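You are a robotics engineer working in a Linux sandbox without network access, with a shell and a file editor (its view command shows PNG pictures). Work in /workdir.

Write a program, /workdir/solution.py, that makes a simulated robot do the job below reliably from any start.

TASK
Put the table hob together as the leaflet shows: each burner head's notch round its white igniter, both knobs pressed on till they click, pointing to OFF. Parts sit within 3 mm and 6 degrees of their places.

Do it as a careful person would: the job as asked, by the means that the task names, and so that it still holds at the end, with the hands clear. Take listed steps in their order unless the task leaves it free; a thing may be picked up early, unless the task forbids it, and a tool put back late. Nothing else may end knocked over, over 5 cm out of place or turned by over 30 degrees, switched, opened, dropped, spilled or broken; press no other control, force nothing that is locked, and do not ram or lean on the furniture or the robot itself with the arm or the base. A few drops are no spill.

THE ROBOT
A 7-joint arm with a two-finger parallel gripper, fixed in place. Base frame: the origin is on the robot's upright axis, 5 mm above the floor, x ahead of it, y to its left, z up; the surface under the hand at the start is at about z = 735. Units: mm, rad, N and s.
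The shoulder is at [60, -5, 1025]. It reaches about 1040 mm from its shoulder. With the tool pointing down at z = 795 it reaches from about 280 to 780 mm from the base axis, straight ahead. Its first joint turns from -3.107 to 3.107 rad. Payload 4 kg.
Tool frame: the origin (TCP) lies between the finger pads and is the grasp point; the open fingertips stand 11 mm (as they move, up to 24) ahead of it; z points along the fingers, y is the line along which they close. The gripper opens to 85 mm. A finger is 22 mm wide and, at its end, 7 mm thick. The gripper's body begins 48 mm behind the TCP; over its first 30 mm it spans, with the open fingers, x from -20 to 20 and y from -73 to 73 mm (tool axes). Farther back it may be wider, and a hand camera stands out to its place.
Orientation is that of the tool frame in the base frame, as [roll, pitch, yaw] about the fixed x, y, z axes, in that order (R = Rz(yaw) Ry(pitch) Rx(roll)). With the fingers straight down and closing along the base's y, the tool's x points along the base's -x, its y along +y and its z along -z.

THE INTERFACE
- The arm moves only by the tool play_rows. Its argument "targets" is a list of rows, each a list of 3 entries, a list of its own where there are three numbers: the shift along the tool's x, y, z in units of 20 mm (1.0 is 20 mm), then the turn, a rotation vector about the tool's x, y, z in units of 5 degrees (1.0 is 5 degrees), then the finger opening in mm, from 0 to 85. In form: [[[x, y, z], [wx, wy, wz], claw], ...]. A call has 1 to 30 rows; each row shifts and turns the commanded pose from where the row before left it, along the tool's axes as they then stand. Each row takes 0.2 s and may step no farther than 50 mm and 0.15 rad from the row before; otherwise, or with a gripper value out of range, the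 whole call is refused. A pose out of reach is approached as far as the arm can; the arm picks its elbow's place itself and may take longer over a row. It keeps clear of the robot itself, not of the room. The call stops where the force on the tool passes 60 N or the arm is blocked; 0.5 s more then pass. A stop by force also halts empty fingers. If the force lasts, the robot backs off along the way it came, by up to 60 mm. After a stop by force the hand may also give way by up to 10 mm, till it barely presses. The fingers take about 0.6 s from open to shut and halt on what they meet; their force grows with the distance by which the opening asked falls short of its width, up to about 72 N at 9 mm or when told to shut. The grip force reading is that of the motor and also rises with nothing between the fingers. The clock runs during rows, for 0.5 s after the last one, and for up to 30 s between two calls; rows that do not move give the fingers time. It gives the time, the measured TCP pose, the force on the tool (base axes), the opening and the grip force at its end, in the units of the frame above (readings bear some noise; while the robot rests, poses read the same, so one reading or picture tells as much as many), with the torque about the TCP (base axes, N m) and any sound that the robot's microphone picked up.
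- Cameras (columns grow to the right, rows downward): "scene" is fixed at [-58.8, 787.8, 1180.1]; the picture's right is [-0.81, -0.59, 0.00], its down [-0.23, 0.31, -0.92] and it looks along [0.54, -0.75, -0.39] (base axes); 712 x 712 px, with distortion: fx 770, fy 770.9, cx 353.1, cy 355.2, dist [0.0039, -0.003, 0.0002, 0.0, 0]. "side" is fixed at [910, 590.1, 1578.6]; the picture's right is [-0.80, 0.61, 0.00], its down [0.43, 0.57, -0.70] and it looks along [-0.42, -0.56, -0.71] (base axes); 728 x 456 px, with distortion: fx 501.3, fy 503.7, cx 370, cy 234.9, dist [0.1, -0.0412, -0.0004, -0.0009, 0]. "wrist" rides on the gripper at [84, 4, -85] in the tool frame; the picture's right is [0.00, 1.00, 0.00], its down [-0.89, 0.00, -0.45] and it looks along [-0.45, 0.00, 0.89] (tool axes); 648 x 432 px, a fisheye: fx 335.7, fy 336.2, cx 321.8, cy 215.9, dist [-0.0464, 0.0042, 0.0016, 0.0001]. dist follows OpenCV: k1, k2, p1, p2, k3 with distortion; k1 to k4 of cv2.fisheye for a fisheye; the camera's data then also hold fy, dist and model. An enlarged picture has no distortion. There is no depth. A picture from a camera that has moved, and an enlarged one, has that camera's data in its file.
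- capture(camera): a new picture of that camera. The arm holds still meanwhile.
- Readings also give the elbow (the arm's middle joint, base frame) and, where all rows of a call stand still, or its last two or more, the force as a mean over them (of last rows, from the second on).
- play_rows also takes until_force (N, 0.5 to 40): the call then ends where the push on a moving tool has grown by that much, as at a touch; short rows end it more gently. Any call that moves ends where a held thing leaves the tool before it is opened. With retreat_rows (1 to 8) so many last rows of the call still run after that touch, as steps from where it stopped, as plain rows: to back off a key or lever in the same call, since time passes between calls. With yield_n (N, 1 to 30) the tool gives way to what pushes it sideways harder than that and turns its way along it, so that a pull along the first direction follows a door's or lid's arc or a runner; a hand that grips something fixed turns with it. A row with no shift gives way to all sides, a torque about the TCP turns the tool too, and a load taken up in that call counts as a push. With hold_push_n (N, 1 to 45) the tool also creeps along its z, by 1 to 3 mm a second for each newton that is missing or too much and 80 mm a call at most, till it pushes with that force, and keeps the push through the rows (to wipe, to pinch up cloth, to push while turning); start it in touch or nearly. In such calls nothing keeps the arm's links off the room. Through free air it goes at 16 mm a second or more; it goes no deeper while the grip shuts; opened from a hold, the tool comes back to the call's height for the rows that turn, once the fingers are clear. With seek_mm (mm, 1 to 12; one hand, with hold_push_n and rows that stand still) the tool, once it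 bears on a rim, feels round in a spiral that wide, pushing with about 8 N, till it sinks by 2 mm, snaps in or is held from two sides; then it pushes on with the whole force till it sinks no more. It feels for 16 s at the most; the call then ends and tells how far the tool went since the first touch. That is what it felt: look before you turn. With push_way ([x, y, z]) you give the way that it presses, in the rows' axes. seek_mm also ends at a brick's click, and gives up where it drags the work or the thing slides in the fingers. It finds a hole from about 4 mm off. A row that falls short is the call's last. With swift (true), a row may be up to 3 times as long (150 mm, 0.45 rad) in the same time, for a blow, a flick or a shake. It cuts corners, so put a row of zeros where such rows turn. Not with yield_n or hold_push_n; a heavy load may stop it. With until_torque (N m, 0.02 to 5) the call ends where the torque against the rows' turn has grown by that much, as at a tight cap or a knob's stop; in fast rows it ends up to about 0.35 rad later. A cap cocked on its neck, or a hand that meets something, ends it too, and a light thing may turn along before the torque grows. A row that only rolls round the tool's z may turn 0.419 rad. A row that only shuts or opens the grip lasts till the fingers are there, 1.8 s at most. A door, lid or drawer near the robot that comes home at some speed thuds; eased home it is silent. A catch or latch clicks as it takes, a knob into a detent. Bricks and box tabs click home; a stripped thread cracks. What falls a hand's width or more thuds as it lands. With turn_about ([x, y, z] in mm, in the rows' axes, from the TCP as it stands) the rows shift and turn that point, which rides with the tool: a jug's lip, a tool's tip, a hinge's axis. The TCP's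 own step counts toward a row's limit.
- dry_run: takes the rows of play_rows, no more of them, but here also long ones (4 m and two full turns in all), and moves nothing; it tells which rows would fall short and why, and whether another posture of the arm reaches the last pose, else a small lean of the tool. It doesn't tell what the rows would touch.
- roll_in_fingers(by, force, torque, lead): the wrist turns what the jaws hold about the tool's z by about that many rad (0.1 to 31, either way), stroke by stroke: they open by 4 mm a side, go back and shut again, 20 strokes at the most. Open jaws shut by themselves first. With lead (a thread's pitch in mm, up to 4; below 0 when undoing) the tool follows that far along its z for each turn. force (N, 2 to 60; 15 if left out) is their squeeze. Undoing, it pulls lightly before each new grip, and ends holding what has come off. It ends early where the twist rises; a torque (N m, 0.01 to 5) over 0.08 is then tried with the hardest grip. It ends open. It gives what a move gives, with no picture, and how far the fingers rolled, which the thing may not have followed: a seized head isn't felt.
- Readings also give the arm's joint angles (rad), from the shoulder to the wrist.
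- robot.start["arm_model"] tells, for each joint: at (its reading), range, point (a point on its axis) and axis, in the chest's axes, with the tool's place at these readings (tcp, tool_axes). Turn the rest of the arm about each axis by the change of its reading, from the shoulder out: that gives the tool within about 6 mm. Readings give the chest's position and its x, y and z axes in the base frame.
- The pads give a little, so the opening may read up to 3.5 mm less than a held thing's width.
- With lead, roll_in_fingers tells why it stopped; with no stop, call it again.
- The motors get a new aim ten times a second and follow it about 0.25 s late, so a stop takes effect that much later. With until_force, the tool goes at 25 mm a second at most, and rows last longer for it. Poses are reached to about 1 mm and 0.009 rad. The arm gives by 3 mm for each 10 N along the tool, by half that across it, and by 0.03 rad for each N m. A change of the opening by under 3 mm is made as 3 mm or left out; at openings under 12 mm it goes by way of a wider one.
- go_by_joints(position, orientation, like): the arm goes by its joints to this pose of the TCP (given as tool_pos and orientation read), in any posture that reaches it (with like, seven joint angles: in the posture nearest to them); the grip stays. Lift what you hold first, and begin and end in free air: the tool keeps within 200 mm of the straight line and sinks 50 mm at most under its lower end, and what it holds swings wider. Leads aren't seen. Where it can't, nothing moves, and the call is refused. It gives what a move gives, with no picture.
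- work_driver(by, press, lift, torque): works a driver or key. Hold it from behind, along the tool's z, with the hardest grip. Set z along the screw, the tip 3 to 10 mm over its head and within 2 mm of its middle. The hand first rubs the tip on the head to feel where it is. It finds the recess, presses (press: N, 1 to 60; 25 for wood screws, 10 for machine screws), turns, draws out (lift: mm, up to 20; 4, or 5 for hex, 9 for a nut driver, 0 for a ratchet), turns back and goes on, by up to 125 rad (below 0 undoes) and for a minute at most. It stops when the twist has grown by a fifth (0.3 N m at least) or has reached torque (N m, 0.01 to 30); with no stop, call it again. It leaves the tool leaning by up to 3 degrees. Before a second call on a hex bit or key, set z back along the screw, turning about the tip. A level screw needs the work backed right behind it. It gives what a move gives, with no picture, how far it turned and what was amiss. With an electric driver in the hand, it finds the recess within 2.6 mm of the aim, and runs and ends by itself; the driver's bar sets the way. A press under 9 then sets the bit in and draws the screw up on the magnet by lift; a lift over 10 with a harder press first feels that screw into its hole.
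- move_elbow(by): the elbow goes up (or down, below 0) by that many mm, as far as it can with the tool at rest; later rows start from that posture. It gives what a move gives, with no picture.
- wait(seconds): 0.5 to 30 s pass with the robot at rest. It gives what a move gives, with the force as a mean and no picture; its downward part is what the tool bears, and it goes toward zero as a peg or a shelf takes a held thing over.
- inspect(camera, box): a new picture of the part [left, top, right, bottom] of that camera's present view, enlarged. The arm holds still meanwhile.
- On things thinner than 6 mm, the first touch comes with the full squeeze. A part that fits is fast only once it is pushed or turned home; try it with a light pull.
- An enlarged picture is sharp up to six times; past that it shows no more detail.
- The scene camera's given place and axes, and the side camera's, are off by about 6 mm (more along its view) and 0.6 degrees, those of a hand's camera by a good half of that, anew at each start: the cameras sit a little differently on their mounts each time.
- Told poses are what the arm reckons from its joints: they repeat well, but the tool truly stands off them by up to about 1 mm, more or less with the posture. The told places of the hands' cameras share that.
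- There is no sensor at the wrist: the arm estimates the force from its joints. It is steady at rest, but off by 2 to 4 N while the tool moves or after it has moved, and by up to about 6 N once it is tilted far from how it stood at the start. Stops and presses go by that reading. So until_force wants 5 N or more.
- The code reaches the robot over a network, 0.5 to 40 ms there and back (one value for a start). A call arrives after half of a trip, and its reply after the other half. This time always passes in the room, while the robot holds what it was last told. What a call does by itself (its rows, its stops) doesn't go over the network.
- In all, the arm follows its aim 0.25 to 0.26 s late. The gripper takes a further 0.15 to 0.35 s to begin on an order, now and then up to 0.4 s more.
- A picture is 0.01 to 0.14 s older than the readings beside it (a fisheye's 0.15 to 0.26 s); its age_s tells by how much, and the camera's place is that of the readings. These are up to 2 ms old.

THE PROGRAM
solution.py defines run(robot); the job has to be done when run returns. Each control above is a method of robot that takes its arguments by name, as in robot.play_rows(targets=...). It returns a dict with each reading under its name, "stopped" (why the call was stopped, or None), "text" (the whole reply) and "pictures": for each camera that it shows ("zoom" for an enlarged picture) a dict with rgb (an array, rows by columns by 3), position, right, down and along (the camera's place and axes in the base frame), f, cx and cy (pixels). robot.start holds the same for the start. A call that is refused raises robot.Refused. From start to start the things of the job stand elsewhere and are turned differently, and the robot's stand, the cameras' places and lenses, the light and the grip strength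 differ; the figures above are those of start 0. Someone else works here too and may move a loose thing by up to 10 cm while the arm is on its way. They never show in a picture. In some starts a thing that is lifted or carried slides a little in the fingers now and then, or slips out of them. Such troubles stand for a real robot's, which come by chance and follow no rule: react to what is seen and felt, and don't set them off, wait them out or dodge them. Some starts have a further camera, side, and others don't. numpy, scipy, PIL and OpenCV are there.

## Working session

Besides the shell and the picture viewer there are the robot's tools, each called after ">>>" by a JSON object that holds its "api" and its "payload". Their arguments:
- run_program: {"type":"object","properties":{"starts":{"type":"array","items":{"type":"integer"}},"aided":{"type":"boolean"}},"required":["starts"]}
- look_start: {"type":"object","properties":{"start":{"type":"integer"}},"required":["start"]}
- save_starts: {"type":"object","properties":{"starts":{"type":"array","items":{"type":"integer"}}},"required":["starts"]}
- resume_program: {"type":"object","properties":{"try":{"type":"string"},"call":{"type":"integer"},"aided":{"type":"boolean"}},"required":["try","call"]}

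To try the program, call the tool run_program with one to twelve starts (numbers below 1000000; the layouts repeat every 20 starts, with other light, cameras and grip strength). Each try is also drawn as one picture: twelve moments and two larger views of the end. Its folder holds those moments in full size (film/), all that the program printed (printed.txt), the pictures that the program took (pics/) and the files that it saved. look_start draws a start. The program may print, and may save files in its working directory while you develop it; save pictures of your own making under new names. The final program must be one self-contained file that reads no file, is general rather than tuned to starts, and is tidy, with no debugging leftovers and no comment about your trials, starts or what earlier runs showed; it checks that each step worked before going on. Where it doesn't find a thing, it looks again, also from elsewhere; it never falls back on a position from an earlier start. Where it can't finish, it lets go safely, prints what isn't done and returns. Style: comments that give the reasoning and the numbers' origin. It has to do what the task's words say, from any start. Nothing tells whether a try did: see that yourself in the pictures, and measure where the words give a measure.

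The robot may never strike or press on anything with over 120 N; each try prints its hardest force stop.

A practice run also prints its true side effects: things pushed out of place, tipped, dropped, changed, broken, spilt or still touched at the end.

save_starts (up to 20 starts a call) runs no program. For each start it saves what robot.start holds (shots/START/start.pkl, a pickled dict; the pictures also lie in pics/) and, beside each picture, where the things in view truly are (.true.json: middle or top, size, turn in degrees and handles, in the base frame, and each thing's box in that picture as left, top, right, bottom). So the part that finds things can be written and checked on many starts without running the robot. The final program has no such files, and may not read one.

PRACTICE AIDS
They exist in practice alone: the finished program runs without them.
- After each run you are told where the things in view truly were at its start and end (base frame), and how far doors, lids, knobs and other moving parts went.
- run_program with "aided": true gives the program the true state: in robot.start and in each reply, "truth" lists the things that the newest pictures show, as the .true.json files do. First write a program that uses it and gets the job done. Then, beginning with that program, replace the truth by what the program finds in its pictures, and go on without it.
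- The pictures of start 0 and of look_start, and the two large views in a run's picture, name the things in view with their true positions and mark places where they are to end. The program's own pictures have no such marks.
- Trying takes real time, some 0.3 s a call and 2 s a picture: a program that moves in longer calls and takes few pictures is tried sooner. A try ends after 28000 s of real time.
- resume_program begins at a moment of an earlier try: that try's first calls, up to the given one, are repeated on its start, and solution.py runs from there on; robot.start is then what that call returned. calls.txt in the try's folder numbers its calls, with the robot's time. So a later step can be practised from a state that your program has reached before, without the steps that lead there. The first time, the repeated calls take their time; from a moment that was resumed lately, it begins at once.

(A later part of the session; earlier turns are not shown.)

View /workdir/pics/parts.jpg

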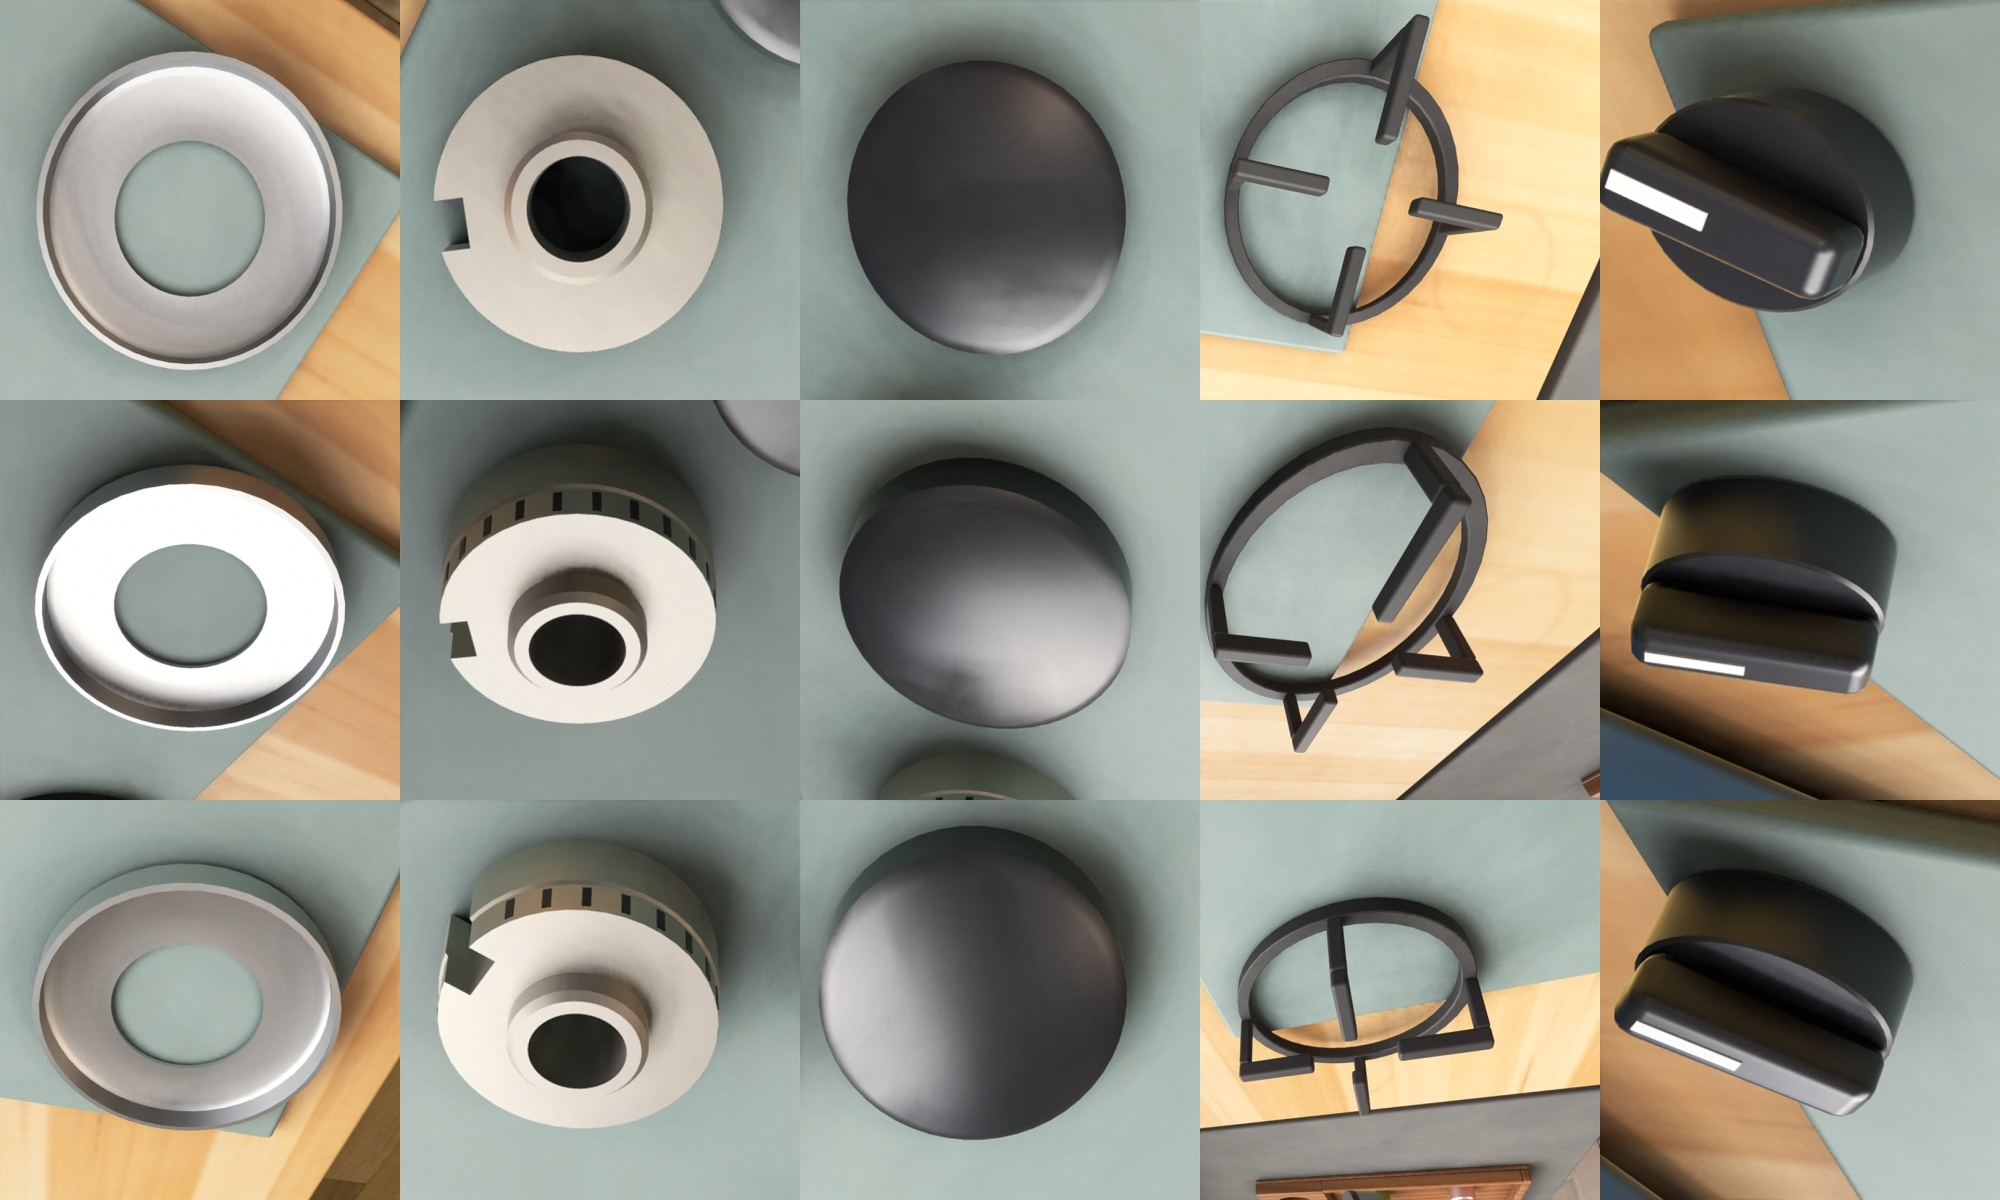

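```bash
cd /workdir; cat > dev/base.py <<'E'
import numpy as np, cv2, pickle
from scipy.spatial.transform import Rotation as Rot
UP=np.array([0,0,1.])
def rz(a): return Rot.from_rotvec([0,0,a]).as_matrix()
def ry(a): return Rot.from_rotvec([0,a,0]).as_matrix()
def rx(a): return Rot.from_rotvec([a,0,0]).as_matrix()
def frame(R=np.eye(3),p=(0,0,0)):
    T=np.eye(4);T[:3,:3]=R;T[:3,3]=p;return T
inv=np.linalg.inv
def apply(T,P): return np.asarray(P,float)@T[:3,:3].T+T[:3,3]
def wrap(a,per=2*np.pi): return (a+per/2)%per-per/2
def down(yaw,pitch=0):
    """tool x (camera side) toward yaw; pitch>0 swings the fingers toward yaw"""
    return rz(yaw)@rx(np.pi)@ry(pitch)
def campose(pic):
    R=Rot.from_matrix(np.array([pic['right'],pic['down'],pic['along']]).T).as_matrix()
    return frame(R,pic['position'])
def lens(pic,d):
    x,y,z=d[...,0],d[...,1],d[...,2]
    fy=pic.get('fy',pic['f'])
    if pic.get('model')=='fisheye':
        r=np.hypot(x,y);t=np.arctan2(r,z);k=pic['dist']
        td=t*(1+k[0]*t**2+k[1]*t**4+k[2]*t**6+k[3]*t**8)/np.maximum(r,1e-9)
        a,b=x*td,y*td
    else:
        a,b=x/z,y/z
    return np.stack([pic['f']*a+pic['cx'],fy*b+pic['cy']],-1)
class Arm:
    def __init__(s,robot):
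        s.r=robot; s.take(robot.start); s.w=85
        m=robot.start['arm_model']; P=np.array(m['point'])
        s.S=P[1]+robot.start['chest position']; s.S[:2]=P[0,:2]
        s.L=[np.linalg.norm(P[3]-P[1]),np.linalg.norm(P[5]-P[3]),np.linalg.norm(m['tcp']-P[5])]
        q=m['at']
        s.R0=(rz(q[0])@ry(q[1])@rz(-q[2])@ry(q[3])@rz(-q[4])@ry(q[5])@rz(-q[6])).T@s.T[:3,:3]
        s.wp=robot.start['pictures']['wrist']; s.mount=inv(s.T)@campose(s.wp)
    def take(s,r):
        s.last=r; s.T=frame(Rot.from_euler('xyz',r['orientation']).as_matrix(),r['tool_pos']); s.q=np.array(r['joint angles'])
        return r
    def ik(s,T):
        a,b,h=s.L; W=T[:3,3]-h*T[:3,2]-s.S; d=np.linalg.norm(W)
        q1=np.arctan2(W[1],W[0]); q4=np.arccos(np.clip((d*d-a*a-b*b)/(2*a*b),-1,1))
        q2=np.arccos(W[2]/d)-np.arctan2(b*np.sin(q4),a+b*np.cos(q4))
        e=Rot.from_matrix((rz(q1)@ry(q2+q4)).T@T[:3,:3]@s.R0.T).as_euler('ZYZ')
        return np.array([q1,q2,0,q4,-e[0],e[1],-e[2]])
    def rows(s,T,w,step=45,ang=0.14):
        d=T[:3,3]-s.T[:3,3]; rv=Rot.from_matrix(s.T[:3,:3].T@T[:3,:3]).as_rotvec()
        n=max(1,int(np.ceil(max(np.linalg.norm(d)/step,np.linalg.norm(rv)/ang))))
        out=[];Rc=s.T[:3,:3]
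        for i in range(n):
            out.append([list(Rc.T@d/n/20),list(np.degrees(rv/n)/5),w]); Rc=Rc@Rot.from_rotvec(rv/n).as_matrix()
        return out
    def go(s,T,w=None,step=45,ang=.14,still=0,**k):
        if w is not None: s.w=w
        rows=s.rows(T,s.w,step,ang)+[[[0,0,0],[0,0,0],s.w]]*still
        for i in range(0,len(rows),30):
            r=s.take(s.r.play_rows(targets=rows[i:i+30],**k))
            if r['stopped']: print('STOP',r['stopped']); return r
        return r
    def jump(s,T):
        q=s.ik(T)
        return s.take(s.r.go_by_joints(position=list(T[:3,3]),orientation=list(Rot.from_matrix(T[:3,:3]).as_euler('xyz')),like=list(q)))
    def err(s,T):
        return np.round(s.T[:3,3]-T[:3,3],1),np.round(Rot.from_matrix(s.T[:3,:3]@T[:3,:3].T).as_rotvec(),3)
    def viewpose(s,P,yaw,pitch,dist):
        R=down(yaw,pitch); return frame(R,np.array(P)-R@(s.mount[:3,3]+np.array([-0.225,0,0.974])*dist))
    def zoom(s,P,rad):
        d=apply(inv(s.T@s.mount),P); u,v=lens(s.wp,d); half=np.arctan(rad/np.linalg.norm(d))*s.wp['f']
        r=s.r.inspect(camera='wrist',box=[int(max(u-half,0)),int(max(v-half,0)),int(min(u+half,647)),int(min(v+half,431))])
        p=r['pictures']['zoom']; p['tool']=s.T.copy(); p['width']=s.last['width']; p['truth']=r.get('truth'); p['q']=s.q
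        return p
E
cat dev/base.py > solution.py; cat >> solution.py <<'E'
def run(robot):
    np.set_printoptions(suppress=True,precision=2,linewidth=200)
    a=Arm(robot); print(a.R0,a.L,a.S,a.mount)
    T=robot.start['truth']
    hob=[t for t in T if t['name']=='table hob'][0]
    yaw=np.radians(hob['yaw']+90); s=hob['size'][0]/360
    f=np.array([np.cos(yaw),np.sin(yaw),0]); l=np.array([-f[1],f[0],0])
    c=np.array(hob['centre'])+UP*18
    out={}
    for k,(dy,pitch) in enumerate([(0,0.23),(1.5,-0.25),(-1.5,-0.25),(2.7,-0.4),(0,-0.2)]):
        G=a.viewpose(c,yaw+dy,pitch,290)
        t0=a.last['time_s']; r=a.jump(G); print(k,a.last['time_s']-t0,a.err(G),a.ik(G),a.q)
        if k==0: print(r['text'])
        a.go(G,still=2); print(a.err(G),a.q)
        out[f'hob{k}']=a.zoom(c,230)
        for nm,P,rad in [('lb',c+f*30*s+l*80*s,42),('sb',c+f*30*s-l*80*s,42),('sp',c-f*87*s+l*38*s,30)]:
            try: out[nm+str(k)]=a.zoom(P,rad)
            except robot.Refused as e: print(e)
    for i,rad in [(1,75),(2,38),(3,38),(4,90),(9,26),(6,32),(7,32)]:
        t=T[i]; P=np.array(t['centre']); az=np.arctan2(P[1],P[0]-60)
        for k,(dy,pitch) in enumerate([(0,0.25),(0.,1.0),(1.2,0.8)]):
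            G=a.viewpose(P,az+dy,pitch,250)
            G[2,3]=max(G[2,3],900)
            t0=a.last['time_s']; r=a.go(G); print(t['name'],k,a.last['time_s']-t0,a.err(G),a.ik(G),a.q)
            a.go(G,still=2); print(a.err(G))
            out[t['name']+str(k)]=a.zoom(P,rad)
    pickle.dump(out,open('views.pkl','wb'))
E
```

```text
(no output)
```

>>> {"api": "run_program", "payload": {"starts": [16], "aided": true}}

```text
start 16: the program ran to its end; ended at 127 s after 93 calls; force stops 0; side effects: none; picture: runs/004_start16/film.png
truly, at the start (base frame, mm): table hob middle [456.0, -58.0, 786.0], turned -91.0 degrees; drip dish middle [417.0, 375.0, 759.0], turned 78.0 degrees; large burner head middle [613.0, 249.0, 765.0], turned -50.0 degrees; large burner cap middle [461.0, 224.0, 757.0], turned 85.0 degrees; pan support middle [598.0, 400.0, 778.0], turned 4.0 degrees; drip dish middle [337.0, -459.0, 759.0], turned -57.0 degrees; small burner head middle [598.0, -283.0, 765.0], turned 97.0 degrees; small burner cap middle [457.0, -305.0, 757.0], turned -35.0 degrees; pan support middle [567.0, -432.0, 781.0], turned 14.0 degrees; hob knob middle [323.0, 238.0, 764.0], turned -77.0 degrees; hob knob middle [402.0, -302.0, 764.0], turned 11.0 degrees; parts board middle [460.0, 285.0, 746.0], turned -92.0 degrees
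truly, at the end (base frame, mm): table hob middle [456.0, -58.0, 786.0], turned -91.0 degrees; drip dish middle [417.0, 375.0, 759.0], turned 78.0 degrees; large burner head middle [613.0, 249.0, 765.0], turned -50.0 degrees; large burner cap middle [461.0, 224.0, 757.0], turned 85.0 degrees; pan support middle [598.0, 400.0, 778.0], turned 4.0 degrees; drip dish middle [337.0, -459.0, 759.0], turned -57.0 degrees; small burner head middle [598.0, -283.0, 765.0], turned 97.0 degrees; small burner cap middle [457.0, -305.0, 757.0], turned -35.0 degrees; pan support middle [567.0, -432.0, 781.0], turned 14.0 degrees; hob knob middle [323.0, 238.0, 764.0], turned -77.0 degrees; hob knob middle [402.0, -302.0, 764.0], turned 11.0 degrees; parts board middle [455.0, -400.0, 746.0], turned -86.0 degrees
  , -0.  ,  0.01])) [0.64 0.57 0.   2.46 3.14 0.89 3.14] [ 0.05  0.76 -0.83  2.44  2.74  1.   -2.48]
(array([ 0. ,  0.3, -1. ]), array([-0.01, -0.  , -0.  ]))
pan support 2 3.6000000000000085 (array([ 0.5, -0.3, -0.4]), array([0.01, 0.  , 0.  ])) [ 0.09  0.99  0.    1.04 -0.8   1.37  2.02] [-0.23  1.14 -0.84  1.02  3.08 -1.2  -1.5 ]
(array([0.3, 0.1, 0.5]), array([-0.,  0.,  0.]))
hob knob 0 6.300000000000011 (array([-1.1,  0.2, -2. ]), array([ 0.  , -0.01,  0.  ])) [ 0.74  0.01  0.    2.4   0.    0.49 -0.01] [ 1.83  1.01  2.17  2.44  2.1  -1.46 -1.64]
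(array([ 0.2, -0.1,  0.2]), array([-0.01,  0.  ,  0.  ]))
hob knob 1 0.7000000000000028 (array([57.5, 52.3, 11.6]), array([-0.47,  0.52,  0.  ])) [-2.43  0.9   0.    3.14  0.25  0.1   2.91] [ 1.85  0.99  2.22  2.49  2.1  -1.43 -1.58]
(array([57.5, 52.2, 11.7]), array([-0.46,  0.51,  0.  ]))
hob knob 2 2.6999999999999886 (array([-0. , -0.3,  0.5]), array([ 0.  , -0.  , -0.01])) [-0.24  0.57  0.    1.99 -0.69  1.2   2.64] [ 0.42  0.77  1.    2.02  2.17 -1.66 -0.09]
(array([ 0.1, -0.3,  0.4]), array([ 0., -0., -0.]))
small burner head 0 4.099999999999994 (array([ 2.1,  0.8, -0.4]), array([-0.,  0.,  0.])) [-0.48  0.52  0.    1.65 -0.    0.72 -0.  ] [ 0.29  1.09  1.64  1.67  1.86 -1.44 -2.21]
(array([0.4, 0.4, 0.9]), array([-0.,  0.,  0.]))
small burner head 1 1.7999999999999972 (array([13.7, -7.4,  2. ]), array([0.07, 0.12, 0.  ])) [-0.48  0.56  0.    2.66  3.14  1.08  3.14] [ 0.45  1.13  1.69  2.53  1.05 -1.38 -1.35]
(array([14. , -7.5,  2.1]), array([0.07, 0.12, 0.  ]))
small burner head 2 2.3999999999999915 (array([ 0.1, -0. ,  0.2]), array([0.  , 0.  , 0.01])) [-1.09  0.87  0.    1.3  -0.81  1.31  2.17] [-0.64  1.04  0.95  1.32  1.75 -1.8  -0.74]
(array([-0.3, -0.2,  0.3]), array([ 0.  ,  0.  , -0.01]))
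small burner cap 0 2.6999999999999886 (array([-0.5,  0.5, -0.5]), array([-0.01, -0.01, -0.01])) [-0.65  0.32  0.    2.01 -0.    0.55 -0.  ] [ 0.3   0.86  1.62  2.05  2.   -1.17 -2.05]
(array([ 0.6, -0.9,  0.1]), array([0.01, 0.  , 0.01]))
small burner cap 1 1.7999999999999972 (array([ 34.1, -26.4,   2.5]), array([0.23, 0.3 , 0.01])) [-0.64  1.14  0.    3.14  3.13  2.14  3.12] [ 0.41  0.89  1.83  2.53  1.5  -1.15 -1.43]
(array([ 34.2, -26.5,   2.7]), array([0.23, 0.3 , 0.01]))
small burner cap 2 2.3999999999999915 (array([-0.2,  1.1,  0.2]), array([ 0., -0., -0.])) [-1.38  0.72  0.    1.65 -0.79  1.24  2.38] [-0.82  0.91  0.98  1.68  1.92 -1.77 -0.44]
(array([-0.3, -0.3,  0.5]), array([-0.  ,  0.  , -0.01]))
```

```bash
cd /workdir; sed 's/array//g' runs/004_start16/printed.txt | head -36; ls runs/004_start16; python3 - <<'E'
import glob,cv2,numpy as np,pickle
o=pickle.load(open('runs/004_start16/views.pkl','rb'))
rows=[np.hstack([cv2.resize(o[n+str(k)]['rgb'][:,:,::-1],(480,480),interpolation=cv2.INTER_AREA) for n in ['hob','lb','sb','sp']]) for k in (0,1,3)]
cv2.imwrite('pics/parts.jpg',np.vstack(rows))
E
```

```text
[[-1. -0. -0.]
 [ 0. -1. -0.]
 [-0. -0.  1.]] [np.float64(420.81902285899577), np.float64(314.3915075188896), np.float64(309.50059773771034)] [  60.     0.  1024.7] [[  0.06  -0.91  -0.41  81.17]
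 [  1.     0.08  -0.04   1.48]
 [  0.07  -0.4    0.91 -83.54]
 [  0.     0.     0.     1.  ]]
0 7.0 (([-0.4,  0.4,  0.1]), ([ 0., -0.,  0.])) [-0.2  -0.01  0.    2.08 -0.06  0.85  0.22] [-0.44 -0.01 -0.23  2.08 -0.07  0.85  0.24]
time_s: 7.0
tool_pos: [394.8, -55.1, 994.2]
orientation: [-3.14, -0.23, -0.014]
ft_force: [0.8, 0.3, 0.3]
wrist_torque: [-0.01, 0.18, -0.1]
width: 85.1
finger_force: 0.0
joint angles: [-0.44, -0.009, -0.229, 2.075, -0.065, 0.85, 0.236]
elbow: [52.8, -3.0, 1445.9]
chest position: [0.0, 0.0, 1024.7]
chest axes: [[1.0, 0.0, 0.0], [0.0, 1.0, 0.0], [0.0, 0.0, 1.0]]
(([-0.1, -0.3,  0.2]), ([ 0., -0., -0.])) [-0.44 -0.01 -0.23  2.08 -0.06  0.85  0.23]
1 3.9000000000000004 (([ 0.3,  0.4, -0.3]), ([-0.,  0.,  0.])) [0.13 0.29 0.   1.7  0.26 1.22 1.26] [ 0.11  0.29 -0.02  1.7   0.27  1.22  1.25]
(([-0. ,  0.1, -0.1]), ([-0.,  0., -0.])) [ 0.11  0.29 -0.02  1.7   0.27  1.22  1.25]
2 7.4 (([-0.1, -0.2,  0.1]), ([ 0., -0., -0.])) [-0.39  0.35  0.    1.6  -0.23  1.3  -1.05] [-0.4   0.35  0.01  1.61 -0.24  1.3  -1.04]
(([ 0. ,  0.5, -0.4]), ([0.  , 0.01, 0.01])) [-0.39  0.36  0.    1.6  -0.23  1.31 -1.04]
3 10.699999999999996 (([-0.3, -0.1, -0.1]), ([-0.,  0., -0.])) [ 0.09 -0.08  0.    2.21  0.33  0.7   2.37] [ 0.09 -0.08 -0.    2.21  0.33  0.7   2.37]
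(([ 1. , -0.3, -0.1]), ([-0.,  0., -0.])) [ 0.09 -0.08 -0.    2.2   0.33  0.7   2.37]
4 7.399999999999999 (([0.1, 0. , 0.5]), ([0.  , 0.  , 0.01])) [-0.12  0.46  0.    1.43  0.02  1.46  0.1 ] [-0.11  0.46  0.03  1.42  0.01  1.46  0.12]
(([ 0.1, -0.2, -0.6]), ([ 0.,  0., -0.])) [-0.11  0.46  0.03  1.43  0.01  1.46  0.11]
drip dish 0 3.3999999999999986 (([ 1.5, -0.9, -0.9]), ([-0.01, -0.01,  0.  ])) [ 0.81  0.35  0.    1.96 -0.    0.58 -0.  ] [ 0.6   0.37 -0.28  1.95  0.21  0.59 -0.2 ]
(([-0.8,  0.6,  0.1]), ([0., 0., 0.]))
drip dish 1 1.5999999999999943 (([25.1, 27.1,  2.6]), ([-0.23,  0.23, -0.  ])) [0.82 0.83 0.   3.01 3.13 1.69 3.13] [ 1.04  0.22  0.27  2.53  0.23 -0.29 -0.24]
(([25.3, 27.1,  3.7]), ([-0.24,  0.23, -0.  ]))
drip dish 2 3.4000000000000057 (([-0.6, -0.3, -0.8]), ([ 0.01,  0.  , -0.  ])) [ 0.11  0.74  0.    1.6  -0.8   1.25  2.35] [-0.53  1.47 -1.68  1.58  0.8   1.22  1.03]
(([ 0.4, -0.4,  0.3]), ([ 0.  , -0.01,  0.01]))
large burner head 0 2.9000000000000057 (([ 0.3, -0.2, -0.1]), ([-0.  ,  0.01, -0.01])) [ 0.43  0.51  0.    1.66 -0.    0.72 -0.  ] [-0.17  0.76 -1.03  1.62  0.86  0.97 -0.69]
(([-0.2,  0.4, -0. ]), ([-0.01, -0.  , -0.  ]))
large burner head 1 2.9000000000000057 (([10.1,  4.3,  1.9]), ([-0.04,  0.09,  0.  ])) [0.43 0.56 0.   2.66 3.14 1.08 3.14] [-0.38  0.85 -1.22  2.53  2.44  1.08 -2.19]
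calls.txt
film
film.png
pics
printed.txt
solution.py
views.pkl
```

View /workdir/pics/parts.jpg

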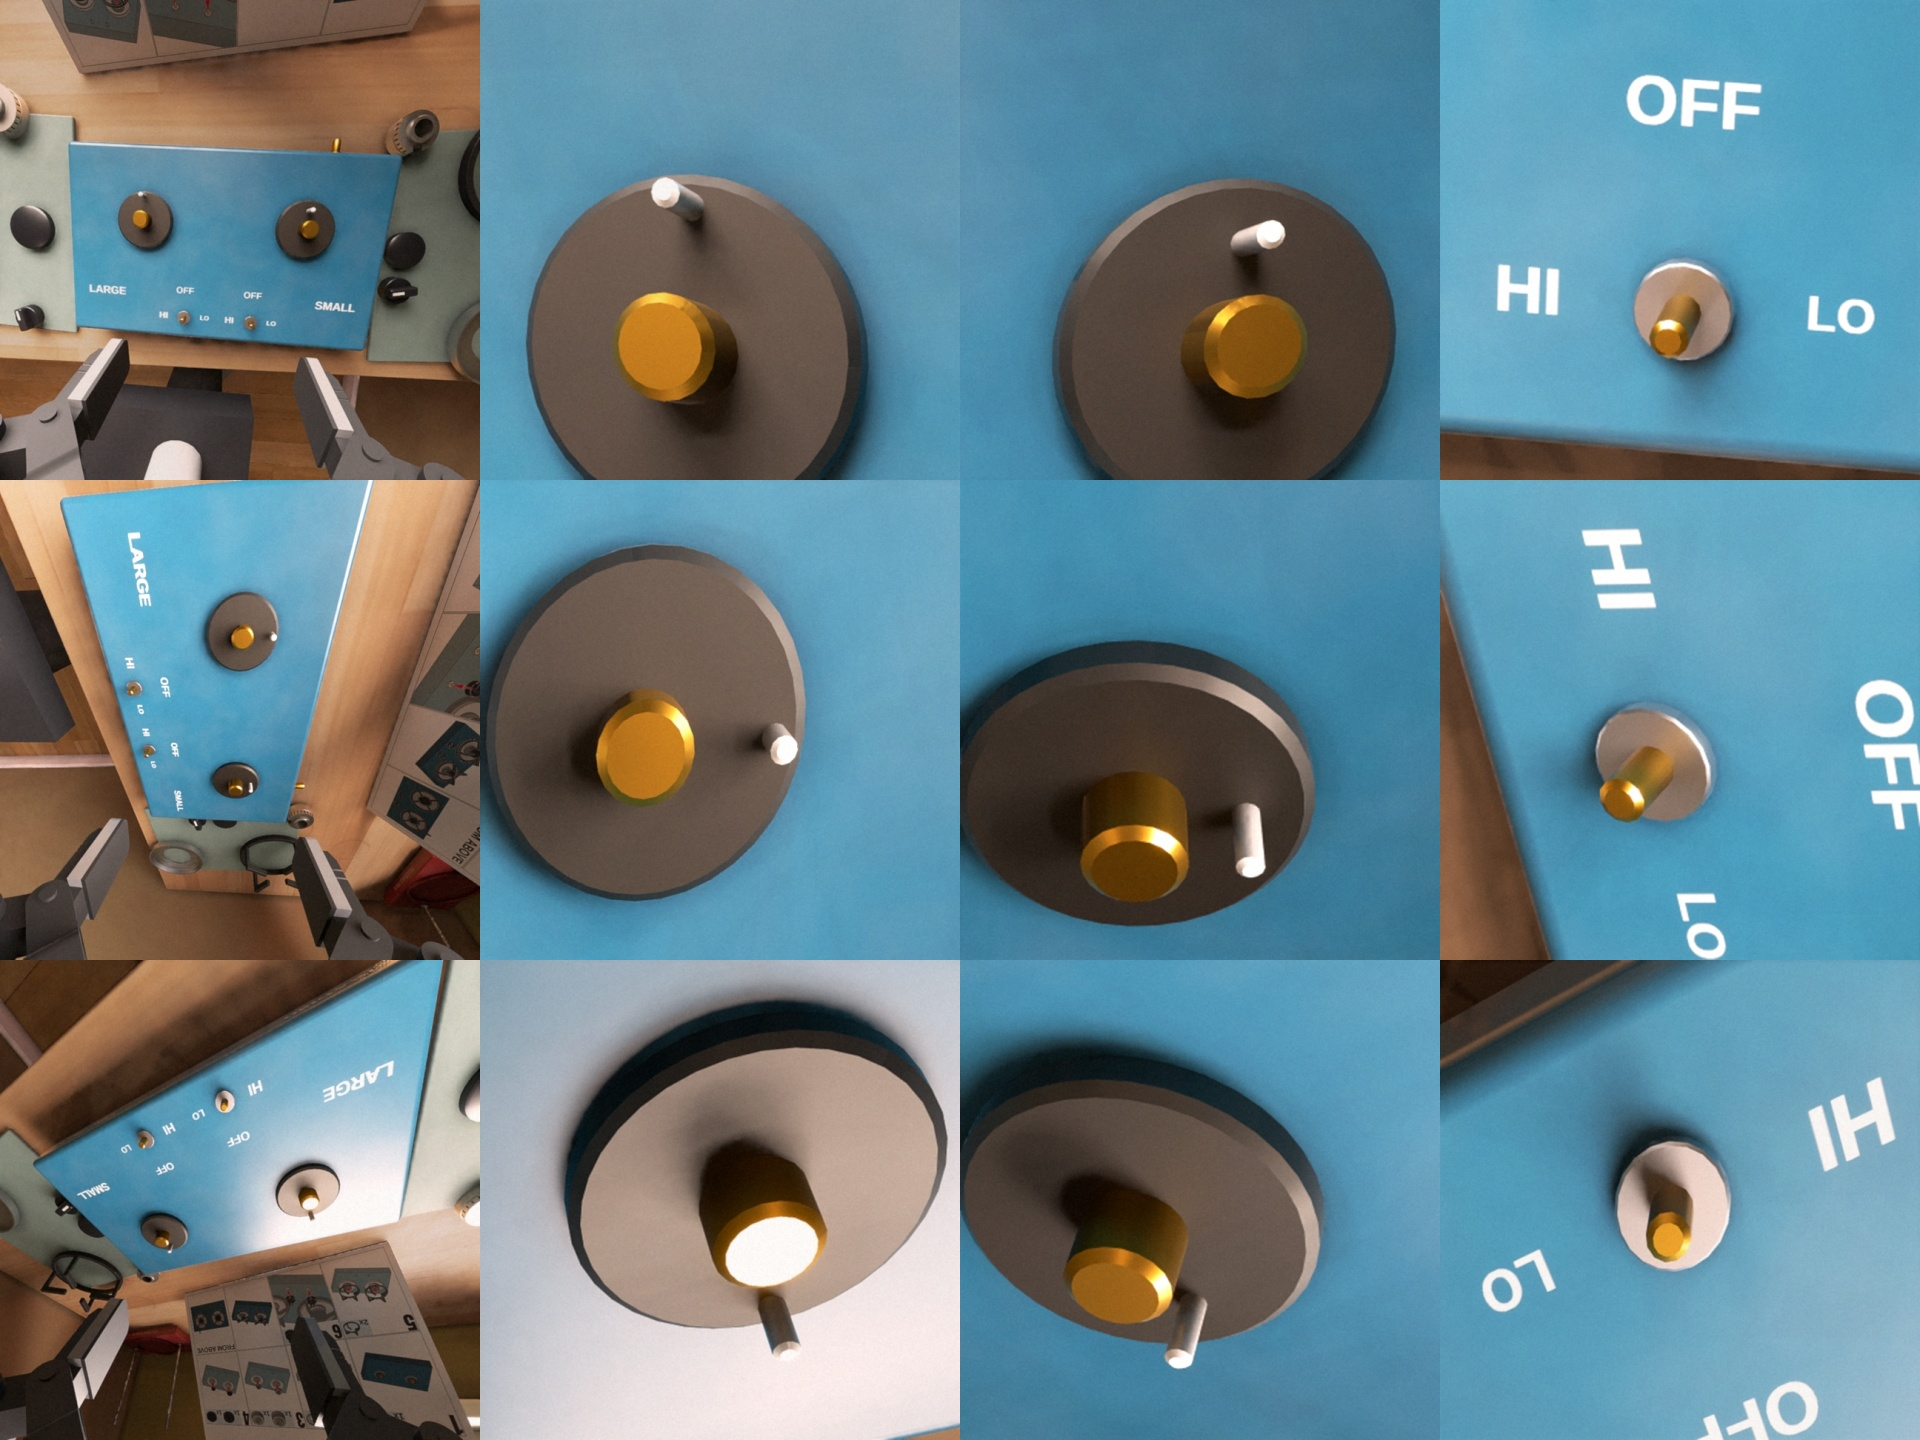

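```bash
cd /workdir/dev; cat > tri.py <<'E'
from base import *
np.set_printoptions(suppress=True,precision=2,linewidth=200)
o=pickle.load(open('../runs/004_start16/views.pkl','rb'))
def ray(n,u,v,k=648/480):
    p=o[n];C=campose(p);d=C[:3,:3]@np.array([(u*k-p['cx'])/p['f'],(v*k-p['cy'])/p['f'],1]);return C[:3,3],d/np.linalg.norm(d)
def tri(obs):
    A=0;b=0
    for n,u,v in obs:
        c,d=ray(n,u%480,v%480);M=np.eye(3)-np.outer(d,d);A=A+M;b=b+M@c
    return np.linalg.solve(A,b)
H=frame(rz(np.radians(-91)),[456,-58,742]);s=386/360
for nm,obs in dict(stud=[('lb0',665,346),('lb1',645,752),('lb3',772,1251)],ign=[('lb0',664,191),('lb1',785,749),('lb3',787,1351)],
  stud2=[('sb0',1257,347),('sb1',1135,870),('sb3',1121,1291)],ign2=[('sb0',1272,233),('sb1',1251,868),('sb3',1179,1359)],
  sp=[('sp0',1668,339),('sp1',1620,801),('sp3',1669,1239)],wash=[('sp0',1683,312),('sp1',1653,764),('sp3',1672,1205)],
  base=[('lb0',693,345),('lb1',645,727),('lb3',762,1187)],
  c1=[('hob0',70,143),('hob3',400,1217)],c2=[('hob0',402,155),('hob1',288,820),('hob3',135,1277)],c3=[('hob0',365,350),('hob1',150,818),('hob3',34,1159)]).items():
    print(nm,apply(inv(H),tri(obs))/s)
names=[k for k in o if k[:2] not in('lb','sb','sp') and not (k[:3]=='hob' and len(k)==4)]
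ims=[cv2.resize(o[n]['rgb'][:,:,::-1],(280,280),interpolation=cv2.INTER_AREA) for n in names]
cv2.imwrite('../pics/parts.jpg',np.vstack([np.hstack(ims[i::3]) for i in range(3)]))
E
python3 tri.py
```

```text
stud [-86.12  16.07  86.92]
ign [-86.45  40.65  85.93]
stud2 [85.15 17.64 88.82]
ign2 [85.61 36.54 87.05]
sp [-37.9  -92.03  80.43]
wash [-37.83 -92.33  67.14]
base [-87.57  17.09  68.55]
c1 [-176.71   91.     58.56]
c2 [185.56 101.43  56.49]
c3 [ 178.4  -116.49   60.04]
```

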